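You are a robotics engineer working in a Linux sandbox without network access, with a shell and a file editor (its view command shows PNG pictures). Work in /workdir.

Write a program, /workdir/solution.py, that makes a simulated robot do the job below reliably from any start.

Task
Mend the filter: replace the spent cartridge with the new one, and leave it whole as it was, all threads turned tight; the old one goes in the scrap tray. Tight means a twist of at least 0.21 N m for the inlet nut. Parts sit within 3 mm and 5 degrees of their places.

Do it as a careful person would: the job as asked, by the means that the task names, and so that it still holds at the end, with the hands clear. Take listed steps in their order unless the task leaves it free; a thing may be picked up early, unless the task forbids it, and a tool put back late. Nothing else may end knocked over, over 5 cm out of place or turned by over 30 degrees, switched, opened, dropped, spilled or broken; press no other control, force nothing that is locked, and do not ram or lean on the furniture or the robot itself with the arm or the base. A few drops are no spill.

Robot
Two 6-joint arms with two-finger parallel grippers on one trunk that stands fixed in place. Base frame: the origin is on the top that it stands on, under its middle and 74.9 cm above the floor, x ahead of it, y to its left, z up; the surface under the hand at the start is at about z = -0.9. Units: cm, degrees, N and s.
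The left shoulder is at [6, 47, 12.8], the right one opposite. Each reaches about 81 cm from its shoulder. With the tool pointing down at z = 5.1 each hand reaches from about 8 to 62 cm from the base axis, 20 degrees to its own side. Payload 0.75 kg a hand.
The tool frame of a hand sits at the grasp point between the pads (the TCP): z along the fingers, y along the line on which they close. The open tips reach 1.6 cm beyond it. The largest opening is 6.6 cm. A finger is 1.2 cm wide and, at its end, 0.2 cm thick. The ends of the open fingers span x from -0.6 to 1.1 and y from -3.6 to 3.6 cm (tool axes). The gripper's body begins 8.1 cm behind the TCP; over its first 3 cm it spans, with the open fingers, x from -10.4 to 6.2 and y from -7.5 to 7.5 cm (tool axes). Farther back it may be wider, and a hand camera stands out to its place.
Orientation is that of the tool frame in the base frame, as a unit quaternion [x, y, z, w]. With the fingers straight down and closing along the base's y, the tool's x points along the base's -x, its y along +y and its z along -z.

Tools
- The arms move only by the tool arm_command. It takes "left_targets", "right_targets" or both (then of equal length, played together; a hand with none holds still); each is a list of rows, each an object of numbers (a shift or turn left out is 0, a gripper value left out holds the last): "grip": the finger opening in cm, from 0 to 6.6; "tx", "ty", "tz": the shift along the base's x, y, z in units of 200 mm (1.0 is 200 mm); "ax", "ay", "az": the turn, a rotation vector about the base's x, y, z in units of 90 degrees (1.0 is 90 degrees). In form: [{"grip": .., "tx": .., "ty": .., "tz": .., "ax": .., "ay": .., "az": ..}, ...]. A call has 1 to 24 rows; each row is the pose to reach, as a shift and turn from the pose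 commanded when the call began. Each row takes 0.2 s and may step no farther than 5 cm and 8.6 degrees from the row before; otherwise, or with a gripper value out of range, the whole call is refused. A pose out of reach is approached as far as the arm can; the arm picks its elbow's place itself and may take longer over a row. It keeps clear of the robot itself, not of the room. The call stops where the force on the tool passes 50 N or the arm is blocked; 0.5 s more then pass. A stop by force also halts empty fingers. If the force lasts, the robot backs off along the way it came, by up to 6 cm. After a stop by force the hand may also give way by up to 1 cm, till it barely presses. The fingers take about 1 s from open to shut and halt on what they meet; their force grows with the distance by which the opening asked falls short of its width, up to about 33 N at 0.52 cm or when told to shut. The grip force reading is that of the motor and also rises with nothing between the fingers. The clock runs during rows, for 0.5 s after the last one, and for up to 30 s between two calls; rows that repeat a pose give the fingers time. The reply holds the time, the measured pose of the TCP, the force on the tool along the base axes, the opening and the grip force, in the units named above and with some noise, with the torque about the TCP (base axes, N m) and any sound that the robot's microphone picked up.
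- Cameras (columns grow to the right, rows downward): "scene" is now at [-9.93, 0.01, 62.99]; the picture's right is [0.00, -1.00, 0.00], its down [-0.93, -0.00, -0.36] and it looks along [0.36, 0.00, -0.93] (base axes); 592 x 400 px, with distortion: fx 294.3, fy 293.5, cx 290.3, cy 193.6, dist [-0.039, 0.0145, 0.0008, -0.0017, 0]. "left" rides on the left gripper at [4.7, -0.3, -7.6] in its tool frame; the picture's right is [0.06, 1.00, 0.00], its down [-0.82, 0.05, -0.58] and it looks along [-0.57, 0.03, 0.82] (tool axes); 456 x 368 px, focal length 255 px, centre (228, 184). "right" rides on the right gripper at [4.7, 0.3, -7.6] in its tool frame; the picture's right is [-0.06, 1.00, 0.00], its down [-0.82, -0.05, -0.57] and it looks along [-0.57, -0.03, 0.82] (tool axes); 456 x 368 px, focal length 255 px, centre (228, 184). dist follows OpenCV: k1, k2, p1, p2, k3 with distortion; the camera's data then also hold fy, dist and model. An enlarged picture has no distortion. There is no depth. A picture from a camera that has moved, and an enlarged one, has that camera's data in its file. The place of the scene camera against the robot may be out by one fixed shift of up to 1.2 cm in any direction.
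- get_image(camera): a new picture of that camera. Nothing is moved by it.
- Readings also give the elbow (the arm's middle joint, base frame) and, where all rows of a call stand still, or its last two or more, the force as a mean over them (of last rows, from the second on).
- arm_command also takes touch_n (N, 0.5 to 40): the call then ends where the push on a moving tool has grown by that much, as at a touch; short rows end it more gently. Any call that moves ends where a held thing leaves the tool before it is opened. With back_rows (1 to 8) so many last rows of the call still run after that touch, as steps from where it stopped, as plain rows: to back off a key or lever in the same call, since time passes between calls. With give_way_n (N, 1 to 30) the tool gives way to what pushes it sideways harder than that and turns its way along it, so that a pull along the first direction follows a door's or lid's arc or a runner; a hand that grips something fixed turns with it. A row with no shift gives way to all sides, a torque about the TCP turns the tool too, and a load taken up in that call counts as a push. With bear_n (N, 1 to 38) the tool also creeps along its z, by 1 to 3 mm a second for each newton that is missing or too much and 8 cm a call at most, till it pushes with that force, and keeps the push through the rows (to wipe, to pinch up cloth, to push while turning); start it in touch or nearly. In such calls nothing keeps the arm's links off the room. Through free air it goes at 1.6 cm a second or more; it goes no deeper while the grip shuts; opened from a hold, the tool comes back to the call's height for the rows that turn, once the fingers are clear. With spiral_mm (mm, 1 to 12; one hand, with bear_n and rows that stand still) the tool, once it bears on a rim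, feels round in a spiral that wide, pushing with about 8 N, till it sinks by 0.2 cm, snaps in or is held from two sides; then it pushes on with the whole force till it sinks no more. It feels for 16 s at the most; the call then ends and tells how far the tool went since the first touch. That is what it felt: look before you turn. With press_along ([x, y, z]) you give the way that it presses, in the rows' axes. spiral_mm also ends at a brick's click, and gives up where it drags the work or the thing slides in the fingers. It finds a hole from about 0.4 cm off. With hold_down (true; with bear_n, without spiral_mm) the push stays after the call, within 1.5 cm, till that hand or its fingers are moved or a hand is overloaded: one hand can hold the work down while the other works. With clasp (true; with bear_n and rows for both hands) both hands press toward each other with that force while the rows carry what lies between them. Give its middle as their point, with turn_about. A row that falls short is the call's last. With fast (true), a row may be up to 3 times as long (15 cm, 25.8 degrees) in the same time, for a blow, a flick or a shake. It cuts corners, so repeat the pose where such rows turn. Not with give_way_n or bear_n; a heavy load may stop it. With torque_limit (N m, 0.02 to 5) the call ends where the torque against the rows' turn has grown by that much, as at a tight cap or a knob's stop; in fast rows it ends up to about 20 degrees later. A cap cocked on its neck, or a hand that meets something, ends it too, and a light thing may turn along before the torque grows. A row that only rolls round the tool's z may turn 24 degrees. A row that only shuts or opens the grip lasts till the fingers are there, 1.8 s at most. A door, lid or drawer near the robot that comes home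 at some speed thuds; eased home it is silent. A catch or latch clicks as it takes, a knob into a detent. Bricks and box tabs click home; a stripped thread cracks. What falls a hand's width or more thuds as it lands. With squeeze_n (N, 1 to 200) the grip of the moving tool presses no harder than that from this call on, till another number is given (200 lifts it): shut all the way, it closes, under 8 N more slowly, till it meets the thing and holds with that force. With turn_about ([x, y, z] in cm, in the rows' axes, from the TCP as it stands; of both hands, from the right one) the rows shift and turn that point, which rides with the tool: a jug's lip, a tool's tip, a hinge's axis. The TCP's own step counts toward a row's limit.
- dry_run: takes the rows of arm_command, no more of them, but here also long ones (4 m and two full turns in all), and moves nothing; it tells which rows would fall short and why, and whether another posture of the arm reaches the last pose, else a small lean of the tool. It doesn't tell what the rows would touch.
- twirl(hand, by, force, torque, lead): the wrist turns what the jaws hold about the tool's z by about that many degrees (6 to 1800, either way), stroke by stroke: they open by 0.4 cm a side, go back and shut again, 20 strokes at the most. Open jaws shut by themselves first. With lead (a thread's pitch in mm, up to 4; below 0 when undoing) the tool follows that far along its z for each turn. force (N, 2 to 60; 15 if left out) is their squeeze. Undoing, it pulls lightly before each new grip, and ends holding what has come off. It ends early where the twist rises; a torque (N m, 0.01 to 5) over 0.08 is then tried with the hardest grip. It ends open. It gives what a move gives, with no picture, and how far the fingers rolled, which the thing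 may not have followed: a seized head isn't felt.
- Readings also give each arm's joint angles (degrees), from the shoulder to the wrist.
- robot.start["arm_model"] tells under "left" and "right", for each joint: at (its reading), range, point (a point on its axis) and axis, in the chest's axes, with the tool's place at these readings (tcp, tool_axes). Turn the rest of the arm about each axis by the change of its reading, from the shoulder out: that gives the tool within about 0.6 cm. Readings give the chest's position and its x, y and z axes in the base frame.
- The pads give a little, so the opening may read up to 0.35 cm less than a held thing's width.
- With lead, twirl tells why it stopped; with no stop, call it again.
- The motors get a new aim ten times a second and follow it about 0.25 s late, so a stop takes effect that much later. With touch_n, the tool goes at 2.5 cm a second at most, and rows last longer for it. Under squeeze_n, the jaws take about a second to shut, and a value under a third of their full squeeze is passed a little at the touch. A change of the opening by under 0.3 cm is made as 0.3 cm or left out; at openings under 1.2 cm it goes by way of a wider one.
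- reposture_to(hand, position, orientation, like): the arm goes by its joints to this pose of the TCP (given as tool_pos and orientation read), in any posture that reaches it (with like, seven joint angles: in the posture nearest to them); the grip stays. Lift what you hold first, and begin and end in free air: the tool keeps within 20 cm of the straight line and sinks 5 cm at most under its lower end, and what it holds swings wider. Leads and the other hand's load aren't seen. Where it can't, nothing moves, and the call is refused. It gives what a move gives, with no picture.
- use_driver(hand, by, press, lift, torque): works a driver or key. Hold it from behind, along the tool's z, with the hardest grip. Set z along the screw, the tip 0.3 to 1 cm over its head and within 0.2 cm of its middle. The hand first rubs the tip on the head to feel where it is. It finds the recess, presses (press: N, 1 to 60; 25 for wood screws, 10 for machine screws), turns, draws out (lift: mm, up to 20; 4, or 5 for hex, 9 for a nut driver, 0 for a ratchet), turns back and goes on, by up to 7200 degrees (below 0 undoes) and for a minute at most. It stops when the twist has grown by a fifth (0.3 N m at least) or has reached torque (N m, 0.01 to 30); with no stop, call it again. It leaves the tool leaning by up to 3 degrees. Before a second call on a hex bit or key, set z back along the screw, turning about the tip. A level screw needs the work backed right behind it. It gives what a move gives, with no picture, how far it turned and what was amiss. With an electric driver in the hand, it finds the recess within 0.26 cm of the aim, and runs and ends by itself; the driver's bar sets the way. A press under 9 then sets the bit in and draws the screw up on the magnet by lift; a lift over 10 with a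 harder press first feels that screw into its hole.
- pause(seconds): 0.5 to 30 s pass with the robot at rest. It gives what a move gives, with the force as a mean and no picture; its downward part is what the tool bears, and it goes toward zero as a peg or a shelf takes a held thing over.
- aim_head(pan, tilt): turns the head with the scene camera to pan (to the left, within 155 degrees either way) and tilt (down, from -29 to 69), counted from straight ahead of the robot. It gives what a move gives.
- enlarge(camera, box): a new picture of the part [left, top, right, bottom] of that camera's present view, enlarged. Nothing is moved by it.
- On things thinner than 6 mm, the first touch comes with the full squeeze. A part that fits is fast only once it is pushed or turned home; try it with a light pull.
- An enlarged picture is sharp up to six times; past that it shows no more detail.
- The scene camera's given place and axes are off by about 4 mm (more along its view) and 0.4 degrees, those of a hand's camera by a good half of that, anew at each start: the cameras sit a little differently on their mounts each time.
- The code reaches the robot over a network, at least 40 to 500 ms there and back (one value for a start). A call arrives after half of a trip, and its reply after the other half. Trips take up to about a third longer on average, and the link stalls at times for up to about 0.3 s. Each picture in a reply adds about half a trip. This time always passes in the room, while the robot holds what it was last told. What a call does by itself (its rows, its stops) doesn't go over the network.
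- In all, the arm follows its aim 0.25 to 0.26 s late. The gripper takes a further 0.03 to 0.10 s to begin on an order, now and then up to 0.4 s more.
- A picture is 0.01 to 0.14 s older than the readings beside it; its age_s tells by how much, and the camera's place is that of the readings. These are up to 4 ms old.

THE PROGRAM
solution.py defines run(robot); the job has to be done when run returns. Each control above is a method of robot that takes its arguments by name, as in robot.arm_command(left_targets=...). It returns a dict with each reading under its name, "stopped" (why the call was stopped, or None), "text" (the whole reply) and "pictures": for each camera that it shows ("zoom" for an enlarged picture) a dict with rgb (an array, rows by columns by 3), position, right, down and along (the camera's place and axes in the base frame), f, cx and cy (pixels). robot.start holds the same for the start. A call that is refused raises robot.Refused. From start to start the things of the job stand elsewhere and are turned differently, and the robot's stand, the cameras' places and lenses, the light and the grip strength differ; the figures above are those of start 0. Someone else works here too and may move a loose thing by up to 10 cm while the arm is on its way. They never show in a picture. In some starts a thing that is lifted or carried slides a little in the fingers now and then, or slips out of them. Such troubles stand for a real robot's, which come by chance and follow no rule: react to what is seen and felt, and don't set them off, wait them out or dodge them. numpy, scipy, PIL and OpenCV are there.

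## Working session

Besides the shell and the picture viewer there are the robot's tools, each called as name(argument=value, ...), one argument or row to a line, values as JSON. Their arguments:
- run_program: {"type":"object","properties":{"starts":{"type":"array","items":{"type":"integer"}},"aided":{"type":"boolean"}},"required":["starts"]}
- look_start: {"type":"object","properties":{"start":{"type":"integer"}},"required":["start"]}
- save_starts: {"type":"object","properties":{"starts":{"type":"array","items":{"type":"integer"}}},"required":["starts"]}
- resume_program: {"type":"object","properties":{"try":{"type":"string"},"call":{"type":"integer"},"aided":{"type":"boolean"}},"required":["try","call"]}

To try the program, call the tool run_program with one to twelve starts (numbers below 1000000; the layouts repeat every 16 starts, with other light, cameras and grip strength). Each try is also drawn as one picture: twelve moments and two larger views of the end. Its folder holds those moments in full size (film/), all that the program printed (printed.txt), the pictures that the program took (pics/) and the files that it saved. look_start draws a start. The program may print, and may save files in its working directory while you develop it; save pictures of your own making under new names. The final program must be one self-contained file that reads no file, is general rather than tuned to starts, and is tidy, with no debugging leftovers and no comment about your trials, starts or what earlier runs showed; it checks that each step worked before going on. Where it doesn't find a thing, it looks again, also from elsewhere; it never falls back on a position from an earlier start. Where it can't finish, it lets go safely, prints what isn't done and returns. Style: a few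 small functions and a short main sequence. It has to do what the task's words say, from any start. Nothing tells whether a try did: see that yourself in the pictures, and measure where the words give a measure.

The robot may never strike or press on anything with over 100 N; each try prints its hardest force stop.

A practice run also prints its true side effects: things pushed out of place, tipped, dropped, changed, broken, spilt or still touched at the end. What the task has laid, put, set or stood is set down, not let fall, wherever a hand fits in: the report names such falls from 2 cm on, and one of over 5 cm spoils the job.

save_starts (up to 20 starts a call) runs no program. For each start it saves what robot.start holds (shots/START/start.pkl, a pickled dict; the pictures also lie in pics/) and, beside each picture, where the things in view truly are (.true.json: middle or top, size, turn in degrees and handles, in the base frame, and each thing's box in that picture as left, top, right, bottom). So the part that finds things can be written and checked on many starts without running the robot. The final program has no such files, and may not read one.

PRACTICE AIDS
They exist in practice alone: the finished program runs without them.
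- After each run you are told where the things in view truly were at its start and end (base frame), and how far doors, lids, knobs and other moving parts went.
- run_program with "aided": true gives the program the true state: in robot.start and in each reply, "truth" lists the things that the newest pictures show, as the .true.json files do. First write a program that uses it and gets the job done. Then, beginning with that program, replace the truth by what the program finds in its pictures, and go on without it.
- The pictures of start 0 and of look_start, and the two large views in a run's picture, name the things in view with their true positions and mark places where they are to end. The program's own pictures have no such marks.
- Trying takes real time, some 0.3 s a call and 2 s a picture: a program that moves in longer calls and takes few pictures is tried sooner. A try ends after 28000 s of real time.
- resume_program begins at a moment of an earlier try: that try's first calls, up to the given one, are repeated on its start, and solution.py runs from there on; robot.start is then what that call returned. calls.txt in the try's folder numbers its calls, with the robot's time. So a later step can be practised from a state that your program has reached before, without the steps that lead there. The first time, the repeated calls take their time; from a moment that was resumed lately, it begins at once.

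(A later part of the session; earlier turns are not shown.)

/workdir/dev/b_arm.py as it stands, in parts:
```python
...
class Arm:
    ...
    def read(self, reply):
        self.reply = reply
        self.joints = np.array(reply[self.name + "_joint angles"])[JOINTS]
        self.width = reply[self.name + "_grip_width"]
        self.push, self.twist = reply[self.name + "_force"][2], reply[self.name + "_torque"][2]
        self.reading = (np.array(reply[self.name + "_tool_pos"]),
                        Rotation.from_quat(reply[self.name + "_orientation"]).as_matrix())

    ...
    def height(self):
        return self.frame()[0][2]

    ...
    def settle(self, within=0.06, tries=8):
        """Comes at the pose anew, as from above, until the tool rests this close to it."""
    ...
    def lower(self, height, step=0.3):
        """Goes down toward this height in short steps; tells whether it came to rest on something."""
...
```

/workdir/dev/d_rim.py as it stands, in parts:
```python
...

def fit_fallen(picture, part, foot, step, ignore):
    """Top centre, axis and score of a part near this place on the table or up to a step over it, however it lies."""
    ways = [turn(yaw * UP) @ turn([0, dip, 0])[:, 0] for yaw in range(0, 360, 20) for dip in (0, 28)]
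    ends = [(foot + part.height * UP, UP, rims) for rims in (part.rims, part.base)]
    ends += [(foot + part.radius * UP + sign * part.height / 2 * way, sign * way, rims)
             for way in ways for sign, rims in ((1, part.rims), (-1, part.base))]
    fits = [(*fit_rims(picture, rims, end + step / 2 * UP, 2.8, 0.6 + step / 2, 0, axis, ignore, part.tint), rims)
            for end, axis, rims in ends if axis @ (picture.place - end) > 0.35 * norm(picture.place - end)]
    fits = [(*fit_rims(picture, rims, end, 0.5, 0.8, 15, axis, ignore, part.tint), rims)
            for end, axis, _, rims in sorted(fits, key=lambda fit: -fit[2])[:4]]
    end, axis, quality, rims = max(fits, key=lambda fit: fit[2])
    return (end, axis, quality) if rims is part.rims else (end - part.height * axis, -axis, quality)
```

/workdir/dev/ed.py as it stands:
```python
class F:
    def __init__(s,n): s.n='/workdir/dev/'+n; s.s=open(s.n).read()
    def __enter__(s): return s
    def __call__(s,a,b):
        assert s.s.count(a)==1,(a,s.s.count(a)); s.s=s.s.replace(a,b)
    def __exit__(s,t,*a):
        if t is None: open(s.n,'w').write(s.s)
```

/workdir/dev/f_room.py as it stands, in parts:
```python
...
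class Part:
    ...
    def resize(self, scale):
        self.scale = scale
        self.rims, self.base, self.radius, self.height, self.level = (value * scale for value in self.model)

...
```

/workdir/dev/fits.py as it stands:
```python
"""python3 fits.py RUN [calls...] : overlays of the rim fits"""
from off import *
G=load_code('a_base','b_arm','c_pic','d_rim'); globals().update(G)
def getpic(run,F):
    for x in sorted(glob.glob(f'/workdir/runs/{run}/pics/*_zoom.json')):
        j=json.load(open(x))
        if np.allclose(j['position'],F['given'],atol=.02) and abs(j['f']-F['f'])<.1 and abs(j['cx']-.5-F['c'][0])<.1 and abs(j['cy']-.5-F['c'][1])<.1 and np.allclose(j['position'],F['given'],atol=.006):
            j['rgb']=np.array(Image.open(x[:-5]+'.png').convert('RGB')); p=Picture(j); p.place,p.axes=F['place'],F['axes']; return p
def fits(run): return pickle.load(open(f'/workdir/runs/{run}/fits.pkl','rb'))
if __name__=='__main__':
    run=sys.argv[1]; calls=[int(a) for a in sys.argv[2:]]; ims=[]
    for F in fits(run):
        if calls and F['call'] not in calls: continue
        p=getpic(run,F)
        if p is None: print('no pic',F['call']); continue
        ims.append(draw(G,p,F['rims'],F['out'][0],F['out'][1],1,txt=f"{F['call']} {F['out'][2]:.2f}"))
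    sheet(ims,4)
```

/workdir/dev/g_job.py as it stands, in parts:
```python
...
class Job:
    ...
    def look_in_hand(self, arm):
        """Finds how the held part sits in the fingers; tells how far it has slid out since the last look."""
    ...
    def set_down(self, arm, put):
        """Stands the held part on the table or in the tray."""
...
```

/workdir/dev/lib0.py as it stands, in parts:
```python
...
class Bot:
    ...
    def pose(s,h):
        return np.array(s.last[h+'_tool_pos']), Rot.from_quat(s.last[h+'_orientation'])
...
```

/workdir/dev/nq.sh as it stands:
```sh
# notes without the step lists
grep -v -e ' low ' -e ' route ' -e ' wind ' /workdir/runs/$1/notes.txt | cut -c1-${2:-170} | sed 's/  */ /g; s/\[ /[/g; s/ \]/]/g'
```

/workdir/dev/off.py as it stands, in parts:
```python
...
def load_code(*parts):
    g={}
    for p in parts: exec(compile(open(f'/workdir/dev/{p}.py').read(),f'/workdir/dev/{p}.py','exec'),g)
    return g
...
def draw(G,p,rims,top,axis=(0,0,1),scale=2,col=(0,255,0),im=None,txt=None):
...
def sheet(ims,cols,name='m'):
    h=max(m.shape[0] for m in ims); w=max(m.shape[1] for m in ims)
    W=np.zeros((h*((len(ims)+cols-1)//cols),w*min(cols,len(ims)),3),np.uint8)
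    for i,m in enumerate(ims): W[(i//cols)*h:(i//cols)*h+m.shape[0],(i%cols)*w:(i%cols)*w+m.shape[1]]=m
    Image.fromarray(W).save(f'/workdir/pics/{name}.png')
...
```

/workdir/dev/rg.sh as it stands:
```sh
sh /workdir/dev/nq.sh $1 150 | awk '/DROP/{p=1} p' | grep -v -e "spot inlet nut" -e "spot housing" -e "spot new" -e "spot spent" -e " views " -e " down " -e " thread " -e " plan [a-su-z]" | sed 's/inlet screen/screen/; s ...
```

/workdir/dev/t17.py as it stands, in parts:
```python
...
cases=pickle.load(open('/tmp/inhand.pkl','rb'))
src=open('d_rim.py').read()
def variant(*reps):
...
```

run_program(
  starts=[412,413,414,415,416,417,418,419],
  aided=true,
)

```text
start 412: the program ran to its end; ended at 1731 s after 922 calls; force stops 0; side effects: none; picture: runs/084_start412/film.png
truly, at the start (base frame, cm): new cartridge middle [-4.9, -14.2, 0.9], turned 50.0 degrees; filter housing middle [5.1, 9.0, 7.7], turned -93.0 degrees; inlet nut middle [5.1, 9.0, 13.5], turned -93.0 degrees; scrap top [0.4, -25.8, -0.5], turned -93.0 degrees; leaflet middle [24.5, 9.2, 12.8], turned -102.0 degrees; scrap tray middle [0.4, -25.8, 0.8], turned -93.0 degrees
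truly, at the end (base frame, cm): inlet screen middle [5.1, 9.0, 11.2], turned -87.0 degrees; filter housing middle [5.2, 9.0, 7.7], turned -94.0 degrees; inlet nut middle [-1.6, 24.0, 0.3], turned 145.0 degrees; spent cartridge middle [0.2, -25.5, 1.3], turned -41.0 degrees; scrap top [0.2, -25.7, -0.5], turned -93.0 degrees; leaflet middle [24.5, 9.2, 12.8], turned -102.0 degrees
high; shift 1 by 2.3; Stopped, as HOUSING DONE. Not done: inlet nut fitted to the filter.

start 413: the program ran to its end; ended at 1384 s after 838 calls; force stops 0; side effects: none; picture: runs/084_start413/film.png
truly, at the start (base frame, cm): new cartridge middle [21.3, -5.0, 1.2], turned -69.0 degrees; filter housing middle [13.2, 5.4, 7.8], turned -102.0 degrees; inlet nut middle [13.2, 5.4, 13.5], turned -5.0 degrees; scrap top [2.9, -28.1, -0.1], turned -102.0 degrees; leaflet middle [45.1, -2.5, 12.3], turned -102.0 degrees; scrap tray middle [2.9, -28.1, 1.2], turned -102.0 degrees
truly, at the end (base frame, cm): filter housing middle [13.2, 5.4, 7.8], turned -104.0 degrees; inlet nut middle [6.2, 20.1, 0.7], turned -168.0 degrees; spent cartridge middle [2.8, -28.1, 1.6], turned -83.0 degrees; scrap top [2.9, -28.1, -0.1], turned -102.0 degrees; scrap tray middle [2.9, -28.1, 1.2], turned -102.0 degrees
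high; shift 1 by 2.0; Stopped, as HOUSING DONE. Not done: inlet nut fitted to the filter.

start 414: the program ran to its end; ended at 1793 s after 965 calls; force stops 0; side effects: none; picture: runs/084_start414/film.png
truly, at the start (base frame, cm): new cartridge middle [18.6, 11.9, 1.0], turned 135.0 degrees; filter housing middle [12.1, -9.1, 7.7], turned 102.0 degrees; inlet nut middle [12.1, -9.1, 13.6], turned 7.0 degrees; scrap top [8.0, 25.8, -0.4], turned 102.0 degrees; scrap tray middle [8.0, 25.8, 1.0], turned 102.0 degrees
truly, at the end (base frame, cm): inlet screen middle [12.2, -9.1, 11.3], turned 99.0 degrees; filter housing middle [12.1, -9.1, 7.7], turned 104.0 degrees; inlet nut middle [19.7, -23.7, 0.4], turned 133.0 degrees; spent cartridge middle [7.3, 25.1, 1.4], turned 53.0 degrees; scrap top [8.0, 25.8, -0.4], turned 102.0 degrees; scrap tray middle [8.0, 25.8, 1.0], turned 102.0 degrees
high; shift 1 by 1.6; Stopped, as HOUSING DONE. Not done: inlet nut fitted to the filter.

start 415: the program ran to its end; ended at 1586 s after 831 calls; force stops 0; side effects: none; picture: runs/084_start415/film.png
truly, at the start (base frame, cm): new cartridge middle [24.9, 11.4, 1.3], turned 72.0 degrees; filter housing middle [14.9, 10.0, 8.0], turned -101.0 degrees; inlet nut middle [14.9, 10.0, 13.7], turned -101.0 degrees; scrap top [5.3, -23.8, -0.1], turned -101.0 degrees; leaflet middle [42.1, -2.1, 12.4], turned -114.0 degrees; scrap tray middle [5.3, -23.8, 1.2], turned -101.0 degrees
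truly, at the end (base frame, cm): new cartridge middle [14.9, 10.0, 6.2], turned -2.0 degrees; filter housing middle [14.9, 10.0, 8.0], turned -101.0 degrees; inlet nut middle [4.3, 22.0, 0.8], turned 35.0 degrees; spent cartridge middle [4.9, -23.9, 1.7], turned -149.0 degrees; scrap top [5.3, -23.8, -0.1], turned -101.0 degrees; scrap tray middle [5.3, -23.8, 1.2], turned -101.0 degrees
high; shift 1 by 2.7; Stopped, as HOUSING DONE. Not done: inlet nut fitted to the filter.

start 416: the program ran to its end; ended at 1077 s after 530 calls; force stops 0; side effects: none; picture: runs/084_start416/film.png
truly, at the start (base frame, cm): new cartridge middle [9.6, -3.0, 0.9], turned 155.0 degrees; filter housing middle [9.9, 11.0, 7.5], turned -100.0 degrees; inlet nut middle [9.9, 11.0, 13.3], turned -94.0 degrees; scrap top [1.1, -23.0, -0.5], turned -100.0 degrees
truly, at the end (base frame, cm): outlet screen middle [9.9, 11.0, 3.5], turned -100.0 degrees; new cartridge middle [9.6, -3.0, 0.9], turned 155.0 degrees; mineral bead cup middle [-5.5, 14.0, 0.1], turned -125.0 degrees; sediment pad middle [-9.4, 14.0, 0.6], turned -122.0 degrees; inlet screen middle [-13.3, 12.7, -0.4], turned -174.0 degrees; filter housing middle [22.6, 32.1, 3.6], turned -27.0 degrees; inlet nut middle [12.5, 28.1, 0.3], turned 121.0 degrees; spent cartridge middle [9.9, 11.0, 5.7], turned -100.0 degrees; scrap top [1.1, -23.0, -0.5], turned -100.0 degrees
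shift 2 by 2.9; Stopped, as the sediment pad is nowhere to be seen. Not done: pile of rings set aside; spent cartridge put in the scrap tray; new cartridge fitted to the filter; pile of rings fitted to the filter; housing fitted to the filter; inlet nut fitted to the filter.

start 417: the program ran to its end; ended at 1033 s after 591 calls; force stops 1, the hardest at 56 N; side effects: none; picture: runs/084_start417/film.png
truly, at the start (base frame, cm): new cartridge middle [8.6, -9.6, 1.2], turned -152.0 degrees; filter housing middle [17.4, 9.0, 7.8], turned -94.0 degrees; inlet nut middle [17.4, 9.0, 13.7], turned 126.0 degrees; scrap top [12.0, -25.8, -0.2], turned -94.0 degrees; leaflet middle [44.8, 6.5, 13.4], turned -114.0 degrees; scrap tray middle [12.0, -25.8, 1.1], turned -94.0 degrees
truly, at the end (base frame, cm): outlet screen middle [17.3, 9.0, 3.8], turned -79.0 degrees; new cartridge middle [8.6, -9.6, 1.2], turned -152.0 degrees; mineral bead cup middle [23.8, 34.4, 0.4], turned -50.0 degrees; sediment pad middle [13.9, 24.2, 0.0], turned -91.0 degrees; inlet screen middle [1.8, 28.1, -0.1], turned -120.0 degrees; filter housing middle [26.2, 22.5, 3.9], turned -72.0 degrees; inlet nut middle [4.0, 17.9, 0.6], turned 12.0 degrees; spent cartridge middle [18.5, -5.6, 1.2], turned -91.0 degrees; scrap top [12.0, -25.8, -0.2], turned -94.0 degrees; scrap tray middle [12.0, -25.8, 1.1], turned -94.0 degrees
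high; shift 1 by 1.0; Stopped, as the spent cartridge is nowhere to be seen. Not done: spent cartridge put in the scrap tray; new cartridge fitted to the filter; pile of rings fitted to the filter; housing fitted to the filter; inlet nut fitted to the filter.

start 418: the program ran to its end; ended at 1275 s after 720 calls; force stops 0; side effects: sf beads is still touched; sf pad is still touched; picture: runs/084_start418/film.png
truly, at the start (base frame, cm): new cartridge middle [9.3, -7.4, 1.3], turned -179.0 degrees; filter housing middle [12.4, 10.3, 8.2], turned -90.0 degrees; inlet nut middle [12.4, 10.3, 14.2], turned -90.0 degrees; scrap top [9.2, -24.6, -0.2], turned -90.0 degrees; leaflet middle [33.6, 14.0, 13.4], turned -75.0 degrees; scrap tray middle [9.2, -24.6, 1.2], turned -90.0 degrees
truly, at the end (base frame, cm): outlet screen middle [12.3, 10.3, 4.0], turned -90.0 degrees; new cartridge middle [12.4, 10.3, 6.4], turned 174.0 degrees; mineral bead cup middle [26.0, 42.9, 30.9], turned -1.0 degrees; sediment pad middle [27.0, 42.7, 32.5], turned 4.0 degrees; inlet screen middle [-4.3, 20.3, -0.1], turned 94.0 degrees; filter housing middle [9.8, 26.0, 4.1], turned -89.0 degrees; inlet nut middle [-0.2, 20.1, 0.7], turned -27.0 degrees; spent cartridge middle [9.1, -24.3, 1.7], turned -32.0 degrees; scrap top [9.2, -24.5, -0.2], turned -90.0 degrees; leaflet middle [33.6, 14.0, 13.4], turned -75.0 degrees; scrap tray middle [9.2, -24.5, 1.2], turned -90.0 degrees
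shift 1 by 1.5; Stopped, as the sediment pad did not come to stand where it should. Not done: pile of rings fitted to the filter; housing fitted to the filter; inlet nut fitted to the filter.
While letting go, the sediment pad did not come to stand where it should.

start 419: the program ran to its end; ended at 1483 s after 760 calls; force stops 0; side effects: none; picture: runs/084_start419/film.png
truly, at the start (base frame, cm): new cartridge middle [16.7, -8.2, 1.0], turned 142.0 degrees; filter housing middle [14.4, 8.7, 7.7], turned -99.0 degrees; inlet nut middle [14.4, 8.7, 13.5], turned 56.0 degrees; scrap top [5.8, -25.4, -0.5], turned -99.0 degrees; leaflet middle [44.2, 17.0, 11.6], turned -104.0 degrees; scrap tray middle [5.8, -25.4, 0.8], turned -99.0 degrees
truly, at the end (base frame, cm): inlet screen middle [14.5, 8.7, 11.1], turned 156.0 degrees; filter housing middle [14.4, 8.7, 7.7], turned -100.0 degrees; inlet nut middle [19.8, 24.1, 0.4], turned -134.0 degrees; spent cartridge middle [6.0, -25.4, 1.3], turned -46.0 degrees; scrap top [5.7, -25.3, -0.5], turned -99.0 degrees; leaflet middle [44.2, 17.0, 11.6], turned -104.0 degrees; scrap tray middle [5.7, -25.3, 0.8], turned -99.0 degrees
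high; shift 1 by 2.1; Stopped, as HOUSING DONE. Not done: inlet nut fitted to the filter.
```

```bash
cd /workdir && for s in 416 417 418; do echo == $s; sh dev/rg.sh 084_start$s | cut -c1-130 | grep -v -e "^\[[0-9]*\] spot .* 0\.[0-2][0-9]$" -e "^\[[0-9]*\] spot .* -0\.[0-9]*$" | head -70; done
```

```text
== 416
[185] DROP shift 2 2.93 3.13
[192] look pile [-6.08 13.84 3.16] [0. 0. 0.] 0.00
[192] MISSED the pile is not where it was
[201] spot pile 11 [-13.46 12.36 0.43] 0.82
[201] LOCATED pile [-13.34 11.82 3.12]
[210] spot screen 1.20 [-13.47 12.35 0.43] 1.08
[210] LOCATED screen [-13.48 12.42 0.12]
[212] spot pad 11 [-9.79 14.47 -2.5] 0.60
[215] spot cup 11 [-5.73 14.02 -0.04] 0.94
[215] LOCATED cup [-5.82 13.76 1.12]
[218] spot screen 1.20 [-13.53 12.61 -0.94] 1.75
[220] fallen screen [-13.48 12.42 0.12] [-13.87 12.5 0.13] [0.01 0.01 1.] 1.75
[222] fallen screen [-13.48 12.42 0.12] [-13.78 12.45 0.15] [0.01 0. 1.] 1.45
[230] spot screen 1.20 [-13.53 12.62 -0.97] 1.76
[232] spot pad 11 [-9.8 14.47 -2.5] 0.62
[234] spot cup 1.20 [-5.73 13.99 0.02] 1.33
[238] spot pad 11 [-9.8 14.47 -2.5] 0.62
[243] fallen pad [-9.25 12.69 1.32] [-10.96 13.06 0.83] [-0.75 -0.63 -0.19] 0.48
[245] fallen pad [-9.25 12.69 1.32] [-10.23 13.82 1.4] [-0.25 -0.05 0.97] 0.82
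[248] fallen pad [-9.25 12.69 1.32] [-10.15 13.77 0.89] [-0.15 0.12 0.98] 0.21
[250] fallen pad [-9.25 12.69 1.32] [-10.28 13.83 1.03] [0.99 0.08 -0.11] 0.41
[253] fallen pad [-9.25 12.69 1.32] [-10.11 13.69 1.02] [0.46 0.88 0.11] 0.47
[255] fallen pad [-9.25 12.69 1.32] [-10.11 13.59 1.08] [0.06 1. -0.06] 0.43
[257] fallen pad [-9.25 12.69 1.32] [-6.9 14.94 4.77] [0.91 0.4 -0.12] 0.12
[259] fallen pad [-9.25 12.69 1.32] [-12.38 9.37 2.69] [0.23 -0.97 -0.06] 0.21
[262] fallen pad [-9.25 12.69 1.32] [-9.81 13.6 0.82] [-0.25 -0.01 0.97] 0.42
[264] fallen pad [-9.25 12.69 1.32] [-10.69 12.87 0.43] [-0.25 -0.14 0.96] 0.28
[266] fallen pad [-9.25 12.69 1.32] [-12.08 15.51 0.74] [-0.16 -0.05 0.99] 0.19
[269] fallen pad [-9.25 12.69 1.32] [-10.28 13.81 1.33] [-0.25 0.03 0.97] 0.54
[275] spot pad 11 [-9.8 14.47 -2.49] 0.62
[280] spot pad 11 [-9.44 14.06 -1.8] 0.68
[290] spot pad 11 [-10.05 13.66 -0.04] 0.64
[295] spot pad 11 [-8.56 13.79 -0.57] 0.52
[306] spot pad 11 [-10.11 13.97 0.28] 0.66
[314] spot pad 11 [-9.36 15.31 0.85] 0.60
[319] spot pad 11 [-8.34 16.03 -0.54] 0.61
[320] MISSED the right hand has no free way to [-9.6 11.6 14.8]
[330] spot screen 1.20 [-13.53 12.63 -1.03] 1.76
[332] spot pad 11 [-9.81 14.48 -2.5] 0.63
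[334] spot cup 1.20 [-5.72 14.01 -0.04] 1.32
[338] spot pad 11 [-9.81 14.48 -2.5] 0.63
[343] fallen pad [-9.26 12.67 1.32] [-10.21 13.73 0.93] [0.89 0.46 0.01] 0.51
[345] fallen pad [-9.26 12.67 1.32] [-11.01 13.62 -0.18] [-0.22 0.18 0.96] 0.21
[347] fallen pad [-9.26 12.67 1.32] [-10.22 13.5 1.06] [0.62 0.6 -0.5] 0.38
[349] fallen pad [-9.26 12.67 1.32] [-11.22 14.06 1.24] [-0.97 0.24 -0.01] 0.51
[352] fallen pad [-9.26 12.67 1.32] [-9.83 13.54 0.8] [-0.24 -0.1 0.96] 0.46
[354] fallen pad [-9.26 12.67 1.32] [-10.28 13.81 1.28] [-0.25 0. 0.97] 0.49
[356] fallen pad [-9.26 12.67 1.32] [-9.85 13.45 0.39] [-0.25 0.06 0.97] 0.52
[358] fallen pad [-9.26 12.67 1.32] [-10.14 14.06 1.41] [0.5 0.83 -0.26] 0.41
[360] fallen pad [-9.26 12.67 1.32] [-10.13 13.79 1.13] [0.35 0.93 0.09] 0.48
[362] fallen pad [-9.26 12.67 1.32] [-13.94 9.38 1.85] [-0.69 0.67 -0.28] 0.17
[364] fallen pad [-9.26 12.67 1.32] [-10.06 15.09 1.35] [0.99 0.14 0.04] 0.17
[366] fallen pad [-9.26 12.67 1.32] [-9.83 15.24 1.53] [0.85 0.07 -0.52] 0.18
[372] spot pad 11 [-9.81 14.49 -2.5] 0.63
[377] spot pad 11 [-9.45 14.06 -1.77] 0.68
[388] spot pad 11 [-10. 13.9 1.62] 0.60
[399] spot pad 11 [-10.07 13.79 0.53] 0.62
[404] spot pad 11 [-9.44 13.48 0.18] 0.51
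[412] spot pad 11 [-9.38 15.28 0.72] 0.60
[417] spot pad 11 [-8.28 16.35 -0.7] 0.59
[418] MISSED the right hand has no free way to [-10.3 11.6 15.8]
[427] spot screen 1.20 [-13.52 12.62 -1.] 1.76
[429] spot pad 11 [-9.81 14.47 -2.5] 0.62
[431] spot cup 1.20 [-5.7 14.03 -0.14] 1.31
[435] spot pad 11 [-9.8 14.47 -2.5] 0.62
[440] fallen pad [-9.27 12.65 1.32] [-10.17 13.74 1.01] [0.88 0.48 0.01] 0.50
[442] fallen pad [-9.27 12.65 1.32] [-10.22 12.96 0.69] [-0.05 -0.83 -0.55] 0.51
[444] fallen pad [-9.27 12.65 1.32] [-10.17 13.87 1.21] [-0.06 1. -0.01] 0.48
[446] fallen pad [-9.27 12.65 1.32] [-10.27 13.04 0.55] [-0.1 -0.73 -0.67] 0.56
[448] fallen pad [-9.27 12.65 1.32] [-13.04 8.74 2.1] [0.38 -0.88 -0.29] 0.22
== 417
[153] DROP high grip
[154] grasp pile [0.07 -0.09 -0.06 0.19 0.01 0.22] 4.03 4.18
[156] in hand pile [0.07 -0.07 0.09] [0.82 -0.53 0.01] 1.37 4.03
[159] in hand pile [0.01 0.04 0.02] [-1. 0.68 -0.01] 1.31 4.03
[179] DROP shift 1 1.05 2.47
[186] look pile [13.23 24.44 1.33] [-0.83 0.53 0.02] 1.47
[186] MISSED the pile lacks a ring
[194] spot pile 1.20 [12.97 24.25 1.04] 1.20
[194] LOCATED pile [12.13 23.34 3.29]
[203] spot screen 1.20 [13.12 24.42 0.61] 1.56
[203] LOCATED screen [13.23 24.54 0.3]
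[209] spot cup 4 [17.38 8.59 8.81] 0.31
[212] spot screen 1.20 [13.1 24.42 0.64] 1.55
[214] fallen screen [13.23 24.54 0.3] [13.21 24.41 1.33] [-0.01 -0.01 1.] 1.57
[216] fallen screen [13.23 24.54 0.3] [13.24 24.42 1.35] [-0.01 -0.01 1.] 1.51
[218] look screen [13.22 24.45 1.32] [-0.02 0.03 -0.03] 1.58
[220] grasp screen [-0.05 0.12 -0.16 0.1 -0.36 -0.05] 3.97 4.18
[222] in hand screen [-0.08 -0. -0.1] [0.19 -0.43 0.] 1.51 3.97
[225] in hand screen [0.02 0.02 -0.] [0.03 0.21 -0.] 1.57 3.97
[236] look screen [1.97 27.98 0.1] [-0. -0.01 -0.02] 1.79
[243] spot screen 1.20 [1.7 27.78 -0.49] 1.77
[244] spot pad 1.20 [13.87 23.89 -0.33] 1.11
[244] LOCATED pad [13.56 23.56 0.5]
[247] spot cup 4 [17.41 8.6 8.76] 0.31
[250] spot pad 1.20 [13.82 23.83 -0.23] 1.12
[252] fallen pad [13.56 23.56 0.5] [14.01 23.85 0.34] [-0.01 0.01 1.] 1.13
[254] fallen pad [13.56 23.56 0.5] [14.02 23.92 0.34] [-0.02 -0.02 1.] 1.12
[261] spot screen 1.20 [1.7 27.78 -0.49] 1.78
[262] spot pad 1.20 [13.88 23.9 -0.36] 1.13
[265] spot cup 4 [17.38 8.59 8.82] 0.31
[270] spot cup 4 [17.38 8.58 8.82] 0.31
[274] fallen cup [1.39 26.24 1.5] [3.44 23.49 3.46] [-0.92 -0.33 -0.2] 0.01
[277] fallen cup [1.39 26.24 1.5] [0.41 24.07 3.86] [0.69 0.38 -0.62] 0.01
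[280] fallen cup [1.39 26.24 1.5] [1.39 26.24 2.8] [0. 0. 1.] -0.00
[283] fallen cup [1.39 26.24 1.5] [-0.81 23.28 2.46] [-0.97 -0.21 0.15] 0.01
[285] fallen cup [1.39 26.24 1.5] [1.39 26.24 2.8] [0. 0. 1.] 0.00
[288] fallen cup [1.39 26.24 1.5] [5.05 24.49 3.45] [0.97 0.21 -0.14] 0.01
[290] fallen cup [1.39 26.24 1.5] [1.39 26.24 2.8] [0. 0. 1.] 0.00
[292] fallen cup [1.39 26.24 1.5] [1.39 26.24 2.8] [0. 0. 1.] 0.00
[295] fallen cup [1.39 26.24 1.5] [2.17 26.47 4.44] [0.12 0.03 0.99] 0.01
[297] fallen cup [1.39 26.24 1.5] [0.1 24.21 2.57] [0.1 0.05 0.99] 0.01
[300] fallen cup [1.39 26.24 1.5] [1.39 26.24 2.8] [0. 0. 1.] 0.00
[303] fallen cup [1.39 26.24 1.5] [-1.04 23.12 2.86] [-0.8 -0.1 -0.59] 0.01
[306] fallen cup [13.11 22.7 1.5] [13.11 22.7 2.8] [0. 0. 1.] -0.00
[308] fallen cup [13.11 22.7 1.5] [13.11 22.7 2.8] [0. 0. 1.] 0.00
[310] fallen cup [13.11 22.7 1.5] [13.11 22.7 2.8] [0. 0. 1.] 0.00
[312] fallen cup [13.11 22.7 1.5] [12.39 20.3 3.45] [0.98 0.06 -0.2] 0.01
[315] fallen cup [13.11 22.7 1.5] [11.43 19.17 2.37] [-0.09 -0.94 -0.33] 0.00
[318] fallen cup [13.11 22.7 1.5] [13.11 22.7 2.8] [0. 0. 1.] 0.00
[321] fallen cup [13.11 22.7 1.5] [9.62 24.43 2.72] [-0.77 0.59 -0.25] 0.01
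[323] fallen cup [13.11 22.7 1.5] [14.67 20.72 3.8] [-0.83 0.4 -0.39] 0.01
[325] fallen cup [13.11 22.7 1.5] [10.81 21.4 3.14] [0.21 0.95 -0.23] 0.01
[327] fallen cup [13.11 22.7 1.5] [15.93 20.67 4.06] [0.04 -0.19 0.98] 0.03
[330] fallen cup [13.11 22.7 1.5] [13.11 22.7 2.8] [0. 0. 1.] 0.00
[332] fallen cup [13.11 22.7 1.5] [14.36 21.34 4.13] [-0.16 0.95 -0.26] 0.01
[338] spot cup 4 [17.37 8.58 8.83] 0.31
[343] spot cup 4 [17.71 8.73 9.02] 0.59
[345] look cup [17.09 8.53 9.37] [0.06 0.06 -0.19] 0.87
[347] grasp cup [-0.01 0.12 -0.4 0.13 -0.55 -0.02] 3.98 4.18
[349] in hand cup [-0.13 0.01 -0.25] [1.34 -0.82 0.02] 1.07 3.98
[352] in hand cup [-0.03 0.03 0.01] [-0.1 0.97 -0.01] 1.41 3.98
[361] STOPPED stopped in row 2 (left hand): the force on the tool passed its limit at 56 N (the readings are from after the stop);
[361] MISSED the left hand did not get there (stopped in row 2 (left hand): the force on the tool passed its limit at 56 N (the re
[369] spot screen 1.20 [1.72 27.83 -0.59] 1.78
[370] spot pad 1.20 [13.86 23.89 -0.33] 1.09
[373] in hand cup [-0.62 0.02 2.2] [-9.29 -11.82 1.8] 0.36 3.94
[394] look cup [17.9 -6.43 1.89] [-0.15 -0.24 0.74] 0.22
[394] MISSED the cup is not where it was
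[403] spot screen 1.20 [1.72 27.83 -0.58] 1.78
[404] spot pad 1.20 [13.88 23.89 -0.34] 1.10
== 418
[208] DROP shift 1 1.54 0.76
[215] look pile [-5.01 14.7 2.91] [1.03 0.93 0.01] 1.57
[221] spot pile 1.20 [-5.17 14.4 2.75] 1.48
[224] view [-0.72 0.01 0.84] 0.67
[226] view [0.2 0.01 0.36] 0.72
[228] view [0.32 0.21 -0.05] 0.51
[230] view [0.16 0.1 0.11] 0.78
[232] view [0.01 -0.01 0.06] 0.83
[234] view [0.02 0.01 -0.06] 0.96
[237] view [0.01 0. -0.09] 0.82
[239] view [0.05 0.08 -0.03] 0.68
[241] view [0.03 0. 0.06] 0.71
[243] view [-0.02 -0.03 -0.02] 0.61
[245] view [0.03 -0.02 -0.04] 0.74
[248] view [-0. -0.01 0.01] 0.84
[248] view [0.01 0.01 -0.03] 0.84
[248] view [0. -0.01 0.] 0.80
[248] view [0.05 0.07 -0.08] 0.57
[248] view [0.01 0.02 -0.01] 0.80
[248] view [0.03 -0.02 0.04] 0.85
[248] view [0. -0. -0.04] 0.96
[248] view [0.03 0.02 -0.06] 0.82
[248] view [0.01 0.03 -0.01] 0.68
[248] view [0.05 -0.03 0.05] 0.70
[248] view [0.02 0.06 -0.05] 0.61
[248] view [0.03 -0. -0.04] 0.74
[248] view [0. -0. 0.] 0.84
[248] calibrate right [1.24 0.22 -0.09 -3.83 -0.54 4.28 0.08 0.09 -0.01 0.05 0.04 0.04 12.51 10.07 8.23 1.05] 
 [0.26 0.49 0.52 1.14 0.29 1.24 1.21 1.42 0.67 0.93 1.27 0.43]
[250] look spent cartridge [12.51 10.08 8.25] [-0. 0.01 0.02] 0.81
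[255] grasp spent cartridge [-0.03 -0.08 -0.05 0.31 0.03 0.1] 4.25 4.42
[260] in hand spent cartridge [-0.03 0.09 -0.1] [0.48 -0.1 -0.21] 1.09 4.25
[279] look spent cartridge [9.24 -24.69 3.54] [0.05 -0.01 0.03] 1.27
[286] spot pile 1.20 [-5.17 14.4 2.74] 1.49
[291] look new cartridge [9.11 -7.69 2.27] [-0.16 0.16 -0.28] 1.51
[293] grasp new cartridge [-0.09 0.03 0.08 0.08 0.26 0.23] 4.18 4.42
[295] in hand new cartridge [0.04 -0.08 -0.05] [-0.5 0.02 0.] 1.37 4.18
[298] in hand new cartridge [0. 0.01 0.] [-0.06 -0.19 0.] 1.39 4.18
[344] look new cartridge [12.36 9.95 7.64] [-0.01 -0.03 0.02] 1.03
[345] seated new cartridge [0.04 0.04 0.08]
[351] spot pile 1.20 [-5.17 14.4 2.73] 1.48
[354] look pile [-5.01 14.71 2.89] [0. 0. -0.02] 1.60
[357] grasp pile [-0.03 0.07 -0.11 0.47 -0.05 0.06] 3.64 4.42
[357] MISSED the fingers did not close on the pile
[366] spot pile 11 [-4.53 19.68 0.23] 1.26
[366] LOCATED pile [-4.8 18.82 2.92]
[375] spot screen 1.20 [-4.53 19.67 0.23] 1.51
[375] LOCATED screen [-4.48 19.82 -0.23]
[377] spot pad 11 [-5.96 12.03 1.93] 0.91
[377] LOCATED pad [-5.81 12.44 -0.02]
[383] spot screen 1.20 [-4.45 19.92 -0.5] 1.74
[385] fallen screen [-4.48 19.82 -0.23] [-4.22 20.17 -0.2] [0. -0.01 1.] 1.78
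[387] fallen screen [-4.48 19.82 -0.23] [-4.23 20.13 -0.18] [-0. -0.01 1.] 1.74
[394] spot screen 1.20 [-4.45 19.92 -0.51] 1.73
[395] spot pad 1.20 [-5.92 12.11 1.64] 1.21
[401] spot pad 1.20 [-5.92 12.11 1.63] 1.21
[403] fallen pad [-5.81 12.44 -0.02] [-5.85 12.37 1.85] [0. -0.01 1.] 1.16
[405] fallen pad [-5.81 12.44 -0.02] [-5.71 12.38 1.83] [-0.01 -0. 1.] 1.06
[408] look pad [-5.84 12.37 1.88] [-0.13 -0.01 0.05] 1.23
[410] grasp pad [-0. 0.1 -0.32 -0.1 -0.27 -0.09] 4.25 4.42
[412] in hand pad [0.04 -0.03 -0.1] [-0.23 0.05 -0.] 1.14 4.25
[416] in hand pad [0.01 -0.03 -0.] [0.63 -0.78 0.01] 1.12 4.25
[423] MISSED the pad did not come to stand where it should
[432] spot screen 1.20 [-4.46 19.9 -0.45] 1.74
[438] in hand pad [-0.02 0.04 0.] [-0.1 0.34 -0.] 1.14 4.25
[444] MISSED the pad did not come to stand where it should
[453] spot screen 1.20 [-4.46 19.89 -0.43] 1.74
[459] in hand pad [0.01 -0.04 -0.08] [0.12 0.16 0.] 1.14 4.25
[466] MISSED the pad did not come to stand where it should
[475] spot screen 1.20 [-4.46 19.91 -0.47] 1.73
```

```bash
cd /workdir && cat > dev/t39.py <<'E'
import glob,re,numpy as np
def nums(s): return [float(x) for x in re.findall(r'-?\d+\.\d*',s)]
for name,depth,h,r in (('pile of rings',1.8,3.9,2.1),('inlet screen',-1,0.9,2.1),('sediment pad',-0.8,1.1,2.1),('bead cup',-0.1,1.9,2.1),('spent cartridge',0.9,3.55,2.1)):
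    out=[]
    for f in sorted(glob.glob('runs/0[5-9]*_start*/notes.txt')):
        L=[l for l in open(f) if ' low ' not in l and ' route ' not in l]
        for a,b in zip(L,L[1:]):
            if 'grasp '+name in a and 'in hand '+name in b:
                g,i=nums(a),nums(b)
                if i[-2]>0.6: out.append((g[2],i[2],h*g[-1]/2/r-(depth+1.6-g[2]-i[2])))
    out=np.array(out)
    print(name,len(out)); print(np.percentile(out,[0,2,10,50,90,98,100],axis=0).T.round(2))
E
python3 dev/t39.py
```

```text
pile of rings 304
[[-0.42 -0.32 -0.24 -0.11  0.04  0.12  0.33]
 [-0.32 -0.25 -0.21 -0.12 -0.04  0.04  0.43]
 [-0.06  0.03  0.13  0.37  0.57  0.68  0.92]]
inlet screen 10
[[-0.26 -0.25 -0.2  -0.08 -0.01  0.02  0.03]
 [-0.13 -0.12 -0.1  -0.05 -0.04  0.    0.01]
 [ 0.04  0.04  0.04  0.16  0.28  0.29  0.3 ]]
sediment pad 12
[[-0.32 -0.31 -0.27 -0.11 -0.01  0.02  0.03]
 [-0.17 -0.17 -0.16 -0.06  0.01  0.02  0.02]
 [-0.06 -0.05 -0.    0.16  0.27  0.3   0.31]]
bead cup 55
[[-0.4  -0.36 -0.25 -0.12  0.02  0.07  0.18]
 [-0.25 -0.24 -0.18 -0.08 -0.01  0.02  0.04]
 [-0.26 -0.14  0.03  0.26  0.39  0.48  0.58]]
spent cartridge 165
[[-0.77 -0.48 -0.39 -0.15  0.06  0.16  0.18]
 [-0.37 -0.33 -0.24 -0.08  0.02  1.59  2.52]
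 [-0.08  0.4   0.58  0.88  1.21  2.76  3.57]]
```

```bash
cd /workdir && ls runs/084_start416/pics | sed -n '95,125p' | tr '\n' ' '; cat dev/t37.py
```

```text
233_zoom.json 233_zoom.png 234_zoom.json 234_zoom.png 235_zoom.json 235_zoom.png 236_zoom.json 236_zoom.png 238_scene.json 238_scene.png 240_scene.json 240_scene.png 241_zoom.json 241_zoom.png 242_zoom.json 242_zoom.png 243_zoom.json 243_zoom.png 244_zoom.json 244_zoom.png 245_zoom.json 245_zoom.png 246_zoom.json 246_zoom.png 247_zoom.json 247_zoom.png 248_zoom.json 248_zoom.png 249_zoom.json 249_zoom.png 251_scene.json import re,sys,glob,pickle,numpy as np,collections
R=collections.defaultdict(list)
for d in sorted(sum((glob.glob(f'/workdir/runs/{b}_start*') for b in sys.argv[1:]),[])):
    s,log=pickle.load(open(d+'/log.pkl','rb')); t=open(d+'/notes.txt').read()
    T=collections.defaultdict(list)
    for k,(_,_,q) in enumerate(log):
        for x in q.get('truth',[]):
            if 'centre' in x: T[x['name'].replace('mineral ','')].append((k+1,np.array(x['centre'])))
    for m in re.finditer(r'\[(\d+)\] (spot|look|fallen|in hand) (inlet screen|sediment pad|bead cup)(.*)',t):
        v=[np.array(a.split(),float) for a in re.findall(r'\[(.*?)\]',m[4])]; q=float(m[4].split(']')[-1].split()[0])
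        top=v[1] if m[2]=='fallen' else v[0]
        tr=min(T[m[3]],key=lambda e:abs(e[0]-int(m[1])))[1]
        ok=m[2]=='in hand' or np.linalg.norm((top-tr)[:2])<(1.6 if m[2]=='spot' else .8)
        R[m[3],m[2],'true' if ok else 'false','rod' if top[2]>5 else 'table'].append(q)
for k in sorted(R): print(k,len(R[k]),np.percentile(R[k],[0,10,50,90,100]).round(2))
```

```bash
cd /workdir/dev && python3 - <<'E'
from ed import F
with F('g_job.py') as r:
    r('arm.settle(0.06 if screwed else 0.15)','arm.settle(0.06 if screwed or part.tint else 0.15)')
    r('2.1, 1.1, 11.3, -0.8,','2.1, 1.1, 11.3, -0.9,')
    r('2.1, 1.9, 10.2, -0.1,','2.1, 1.9, 10.2, -0.2,')
    r('''    def set_down(self, arm, put):
        """Stands the held part on the table or in the tray."""
''','''    def set_down(self, arm, put, unsure=False):
        """Stands the held part on the table or in the tray; if unsure how far it reaches down, feels from high up."""
''')
    r('''        unsure = self.look_in_hand(arm) == np.inf
''','''        unsure |= self.look_in_hand(arm) == np.inf
''')
    r('''        highest = pose[2] + (3 if unsure else 1.5)
        if not any(arm.lower(pose[2] - 4) and arm.height() < highest for _ in range(2)):      # a joint may stick once
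''','''        limits = 1.5, 4.2 if unsure else 1.5      # two touches, as a joint may stick once
        if not any(arm.lower(pose[2] - 4) and arm.height() < pose[2] + limit for limit in limits):
''')
    r('''self.set_down(arm, puts[0, (cost[0] + crowding).argmin()])''','''self.set_down(arm, puts[0, (cost[0] + crowding).argmin()], unsure=True)''')
E
cat t36.py | head -60; cat lib0.py | head -40
```

```text
from off import *
G=load_code('a_base','b_arm','c_pic','d_rim','e_scene','f_room','g_job'); globals().update(G)
def P(n):
    f=f'/workdir/runs/075_start6010/pics/{n}_zoom'; j=json.load(open(f+'.json')); j['rgb']=np.array(Image.open(f+'.png').convert('RGB')); return Picture(j)
for n,g,reach in ((257,[34,30,1],11),(248,[34.5,29.5,1],2.8),(281,[20,10.6,9],4),(269,[20,10.6,9],1.2)):
    p=P(n)
    for name,rims,t in (('green',DISC,GREEN),('white',PAD,WHITE),('orange',CUP,ORANGE)):
        t0=time.time(); print(n,name,fit_rims(p,np.array(rims),np.array(g,float),reach,2.5,tint=t),round(time.time()-t0,2))
import numpy as np, pickle, cv2
from scipy.spatial.transform import Rotation as Rot
np.set_printoptions(precision=2, suppress=True, linewidth=160)
LOG=[]
class Bot:
    def __init__(s, robot):
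        s.r=robot; s.last=robot.start; s.n=0
    def call(s, name, **kw):
        r=getattr(s.r,name)(**kw); s.n+=1
        if 'left_tool_pos' in r: s.last=r
        LOG.append((s.n,name,kw,{k:(v if k!='pictures' else {c:{a:b for a,b in p.items() if a!='rgb'} for c,p in v.items()}) for k,v in r.items()}))
        return r
    def pose(s,h):
        return np.array(s.last[h+'_tool_pos']), Rot.from_quat(s.last[h+'_orientation'])
    def rel(s,h,dp=(0,0,0),rv=(0,0,0),grip=None,step=4.0,ang=8.0,hold=0,**kw):
        dp=np.array(dp,float); rv=np.array(rv,float)
        n=max(1,int(np.ceil(max(np.linalg.norm(dp)/step,np.linalg.norm(rv)/ang))))
        k=int(np.ceil(n/(24-hold)))
        for j in range(k):
            m=int(np.ceil(n/k))
            rows=[]
            for i in list(range(1,m+1))+[m]*hold:
                f=i/m/k
                row=dict(zip(('tx','ty','tz','ax','ay','az'),map(float,[*(dp*f/20),*(rv*f/90)])))
                if grip is not None: row['grip']=grip
                rows.append(row)
            r=s.call('arm_command',**{h+'_targets':rows},**kw)
            if r['stopped']: print('   STOP',r['stopped']); break
        return r
    def goto(s,h,p,R=None,it=1,**kw):
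        for i in range(it):
            p0,R0=s.pose(h)
            if R is None: R=R0
            r=s.rel(h,np.array(p)-p0,(R*R0.inv()).as_rotvec(degrees=True),**kw)
            p0,R0=s.pose(h)
            print(f'[{s.n}] goto',h,np.array(p,float),'err',p0-p,(R0*R.inv()).as_rotvec(degrees=True),'F',r[h+'_force'],'w',r[h+'_grip_width'],'t',r['time'],list(r['pictures']))
        return r
    def save(s):
        pickle.dump(LOG,open('log.pkl','wb'))
def down(az,tilt=0):
```

```bash
cd /workdir/dev && cat off.py; cat fal.py | head -50
```

```text
"""offline helpers"""
import pickle, glob, json, os, sys, time
from PIL import Image
def load_code(*parts):
    g={}
    for p in parts: exec(compile(open(f'/workdir/dev/{p}.py').read(),f'/workdir/dev/{p}.py','exec'),g)
    return g
RUNS=['012_start0','014_start17','013_start18','013_start19','014_start20','013_start21','013_start22','014_start23','014_start24','014_start25','014_start26','014_start27','014_start28','014_start29','014_start30','014_start31']
import numpy as np
np.set_printoptions(precision=2, suppress=True, linewidth=190)
class Fake:
    def __init__(s,start): s.start=start
def load(run):
    d=f'/workdir/runs/{run}'
    start,log=pickle.load(open(d+'/log.pkl','rb'))
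    out=[]; last=start; used=set()
    files=[(x,json.load(open(x[:-4]+'.json'))) for x in sorted(glob.glob(d+'/pics/*.png')) if not os.path.basename(x).startswith('000')]
    for i,(name,kw,r) in enumerate(log):
        if 'left_joint angles' in r: last=r
        for c,p in r.get('pictures',{}).items():
            f=next((x for x,j in files if x.endswith(c+'.png') and np.allclose(j['position'],p['position'],atol=.02) and abs(j['f']-p['f'])<.1 and x not in used),None)
            if f is None: continue
            used.add(f)
            out.append(dict(i=i+1,kind=c,cam=kw.get('camera'),data=p,file=f,reply=last,truth=r.get('truth')))
    return start,log,out
def pic(G,e,arm=None):
    data=dict(e['data']); data['rgb']=np.array(Image.open(e['file']).convert('RGB'))
    if arm: arm.read(e['reply'])
    return G['Picture'](data,arm)
import cv2
def draw(G,p,rims,top,axis=(0,0,1),scale=2,col=(0,255,0),im=None,txt=None):
    if im is None: im=cv2.resize(p.rgb.astype(np.uint8),None,fx=scale,fy=scale,interpolation=cv2.INTER_CUBIC)
    axis=np.array(axis,float); u=np.cross(axis,[0,1,.01]); u/=np.linalg.norm(u); v=np.cross(axis,u)
    a=np.linspace(0,2*np.pi,48,endpoint=False)[:,None]
    for r,z in np.array(rims)[:,:2]:
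        o=u*np.cos(a)+v*np.sin(a); P=top+r*o+z*axis
        if z<=-1: P=P[((p.place-P)*o).sum(1)>0]
        for q in p.pixels(P): cv2.circle(im,tuple(int(x) for x in np.round(((q+.5)*scale-.5)*16)),16,col,-1,cv2.LINE_AA,4)
    if txt: cv2.putText(im,txt,(5,20),0,.6,(255,255,0),2)
    return im
def sheet(ims,cols,name='m'):
    h=max(m.shape[0] for m in ims); w=max(m.shape[1] for m in ims)
    W=np.zeros((h*((len(ims)+cols-1)//cols),w*min(cols,len(ims)),3),np.uint8)
    for i,m in enumerate(ims): W[(i//cols)*h:(i//cols)*h+m.shape[0],(i%cols)*w:(i%cols)*w+m.shape[1]]=m
    Image.fromarray(W).save(f'/workdir/pics/{name}.png')
def truths(start,out):
    T={}
    for t in start['truth']: T[t['name']]=t
    for e in out:
        for t in e['truth'] or []: T.setdefault(t['name'],t)
    return T
from fits import *
run=sys.argv[1]; a,b=int(sys.argv[2]),int(sys.argv[3])
ims=[cv2.resize(draw(G,getpic(run,F),F['rims'],F['out'][0],F['out'][1],1,txt=f"{F['call']} {F['out'][2]:.2f}"),None,fx=.6,fy=.6,interpolation=cv2.INTER_AREA) for F in fits(run) if F['args'][2]==15 and a<=F['call']<=b]
sheet(ims[:28],7)
```

```bash
cd /workdir/dev && cat fits.py && cat > t40.py <<'E'
from fits import *
import types
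G=load_code('a_base','b_arm','c_pic','d_rim','e_scene','f_room','g_job'); G['note']=lambda *a:None
src=open('d_rim.py').read().replace('for dip in (0, 28)','for dip in (0, 28, 72)')
G2=dict(G); exec(src,G2)
run='084_start416'
part=G['Part']("sediment pad", G['PAD'], G['PAD'], 2.1, 1.1, 11.3, -0.9, 0.35, tint=G['WHITE']); part.resize(1.0)
seen=set(); ims=[]
for F in fits(run):
    if F['args'][2]==15 and 243<=F['call']<=269 and F['call'] not in seen:
        seen.add(F['call']); p=getpic(run,F); part.rims=part.base=F['rims']
        for g in (G,G2):
            t=time.time(); o=g['fit_fallen'](p,part,np.array([-9.25,12.69,-0.8]),3,[np.array([-13.8,12.45,.15]),np.array([-5.82,13.76,1.12])])
            print(F['call'],*o[:2],round(o[2],2),round(time.time()-t,1),end=' | ')
        print(); ims.append(cv2.resize(draw(G,p,F['rims'],o[0],o[1],1,txt=f"{o[2]:.2f}"),None,fx=.7,fy=.7))
sheet(ims,4)
E
python3 t40.py
```

```text
"""python3 fits.py RUN [calls...] : overlays of the rim fits"""
from off import *
G=load_code('a_base','b_arm','c_pic','d_rim'); globals().update(G)
def getpic(run,F):
    for x in sorted(glob.glob(f'/workdir/runs/{run}/pics/*_zoom.json')):
        j=json.load(open(x))
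        if np.allclose(j['position'],F['given'],atol=.02) and abs(j['f']-F['f'])<.1 and abs(j['cx']-.5-F['c'][0])<.1 and abs(j['cy']-.5-F['c'][1])<.1 and np.allclose(j['position'],F['given'],atol=.006):
            j['rgb']=np.array(Image.open(x[:-5]+'.png').convert('RGB')); p=Picture(j); p.place,p.axes=F['place'],F['axes']; return p
def fits(run): return pickle.load(open(f'/workdir/runs/{run}/fits.pkl','rb'))
if __name__=='__main__':
    run=sys.argv[1]; calls=[int(a) for a in sys.argv[2:]]; ims=[]
    for F in fits(run):
        if calls and F['call'] not in calls: continue
        p=getpic(run,F)
        if p is None: print('no pic',F['call']); continue
        ims.append(draw(G,p,F['rims'],F['out'][0],F['out'][1],1,txt=f"{F['call']} {F['out'][2]:.2f}"))
    sheet(ims,4)
243 [-10.13  13.76   1.06] [0.75 0.63 0.18] 0.49 3.4 | 243 [-10.21  13.71   1.1 ] [-0.49 -0.07  0.87] 0.93 6.5 | 
245 [-10.23  13.82   1.42] [-0.25 -0.07  0.97] 0.82 3.7 | 245 [-10.2   13.82   1.33] [-0.49 -0.06  0.87] 1.08 7.0 | 
248 [-10.21  13.88   0.82] [-0.25  0.21  0.95] 0.22 4.4 | 248 [-10.21  13.88   0.82] [-0.25  0.21  0.95] 0.22 7.4 | 
250 [-10.28  13.83   1.03] [ 0.99  0.08 -0.11] 0.41 4.0 | 250 [-10.34  13.83   0.98] [-0.49 -0.09  0.87] 0.77 7.8 | 
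253 [-10.11  13.75   1.1 ] [0.46 0.88 0.1 ] 0.47 4.6 | 253 [-10.11  13.75   1.1 ] [0.46 0.88 0.1 ] 0.47 7.8 | 
255 [-10.05  13.66   0.98] [-0.02  1.   -0.01] 0.43 4.6 | 255 [-10.05  13.66   0.98] [-0.02  1.   -0.01] 0.43 7.4 | 
257 [-8.87 15.25  3.88] [ 0.86  0.51 -0.03] 0.12 4.4 | 257 [-9.57 13.87  1.26] [-0.31 -0.24  0.92] 0.24 7.6 | 
259 [-14.23   9.02   1.66] [-0.31  0.91  0.27] 0.21 5.1 | 259 [-14.23   9.02   1.66] [-0.31  0.91  0.27] 0.21 7.4 | 
262 [-9.79 13.58  0.77] [-0.22 -0.06  0.97] 0.42 5.4 | 262 [-9.79 13.58  0.77] [-0.22 -0.06  0.97] 0.42 7.6 | 
264 [-10.69  12.87   0.42] [-0.25 -0.13  0.96] 0.28 4.5 | 264 [-10.69  12.87   0.42] [-0.25 -0.13  0.96] 0.28 8.3 | 
266 [-12.66  15.43   0.4 ] [-0.13 -0.08  0.99] 0.22 5.6 | 266 [-13.83   9.75   2.22] [0.24 0.02 0.97] 0.19 8.4 | 
269 [-10.29  13.81   1.33] [-0.25  0.03  0.97] 0.54 4.8 | 269 [-10.29  13.81   1.33] [-0.25  0.03  0.97] 0.54 8.5 | 
```

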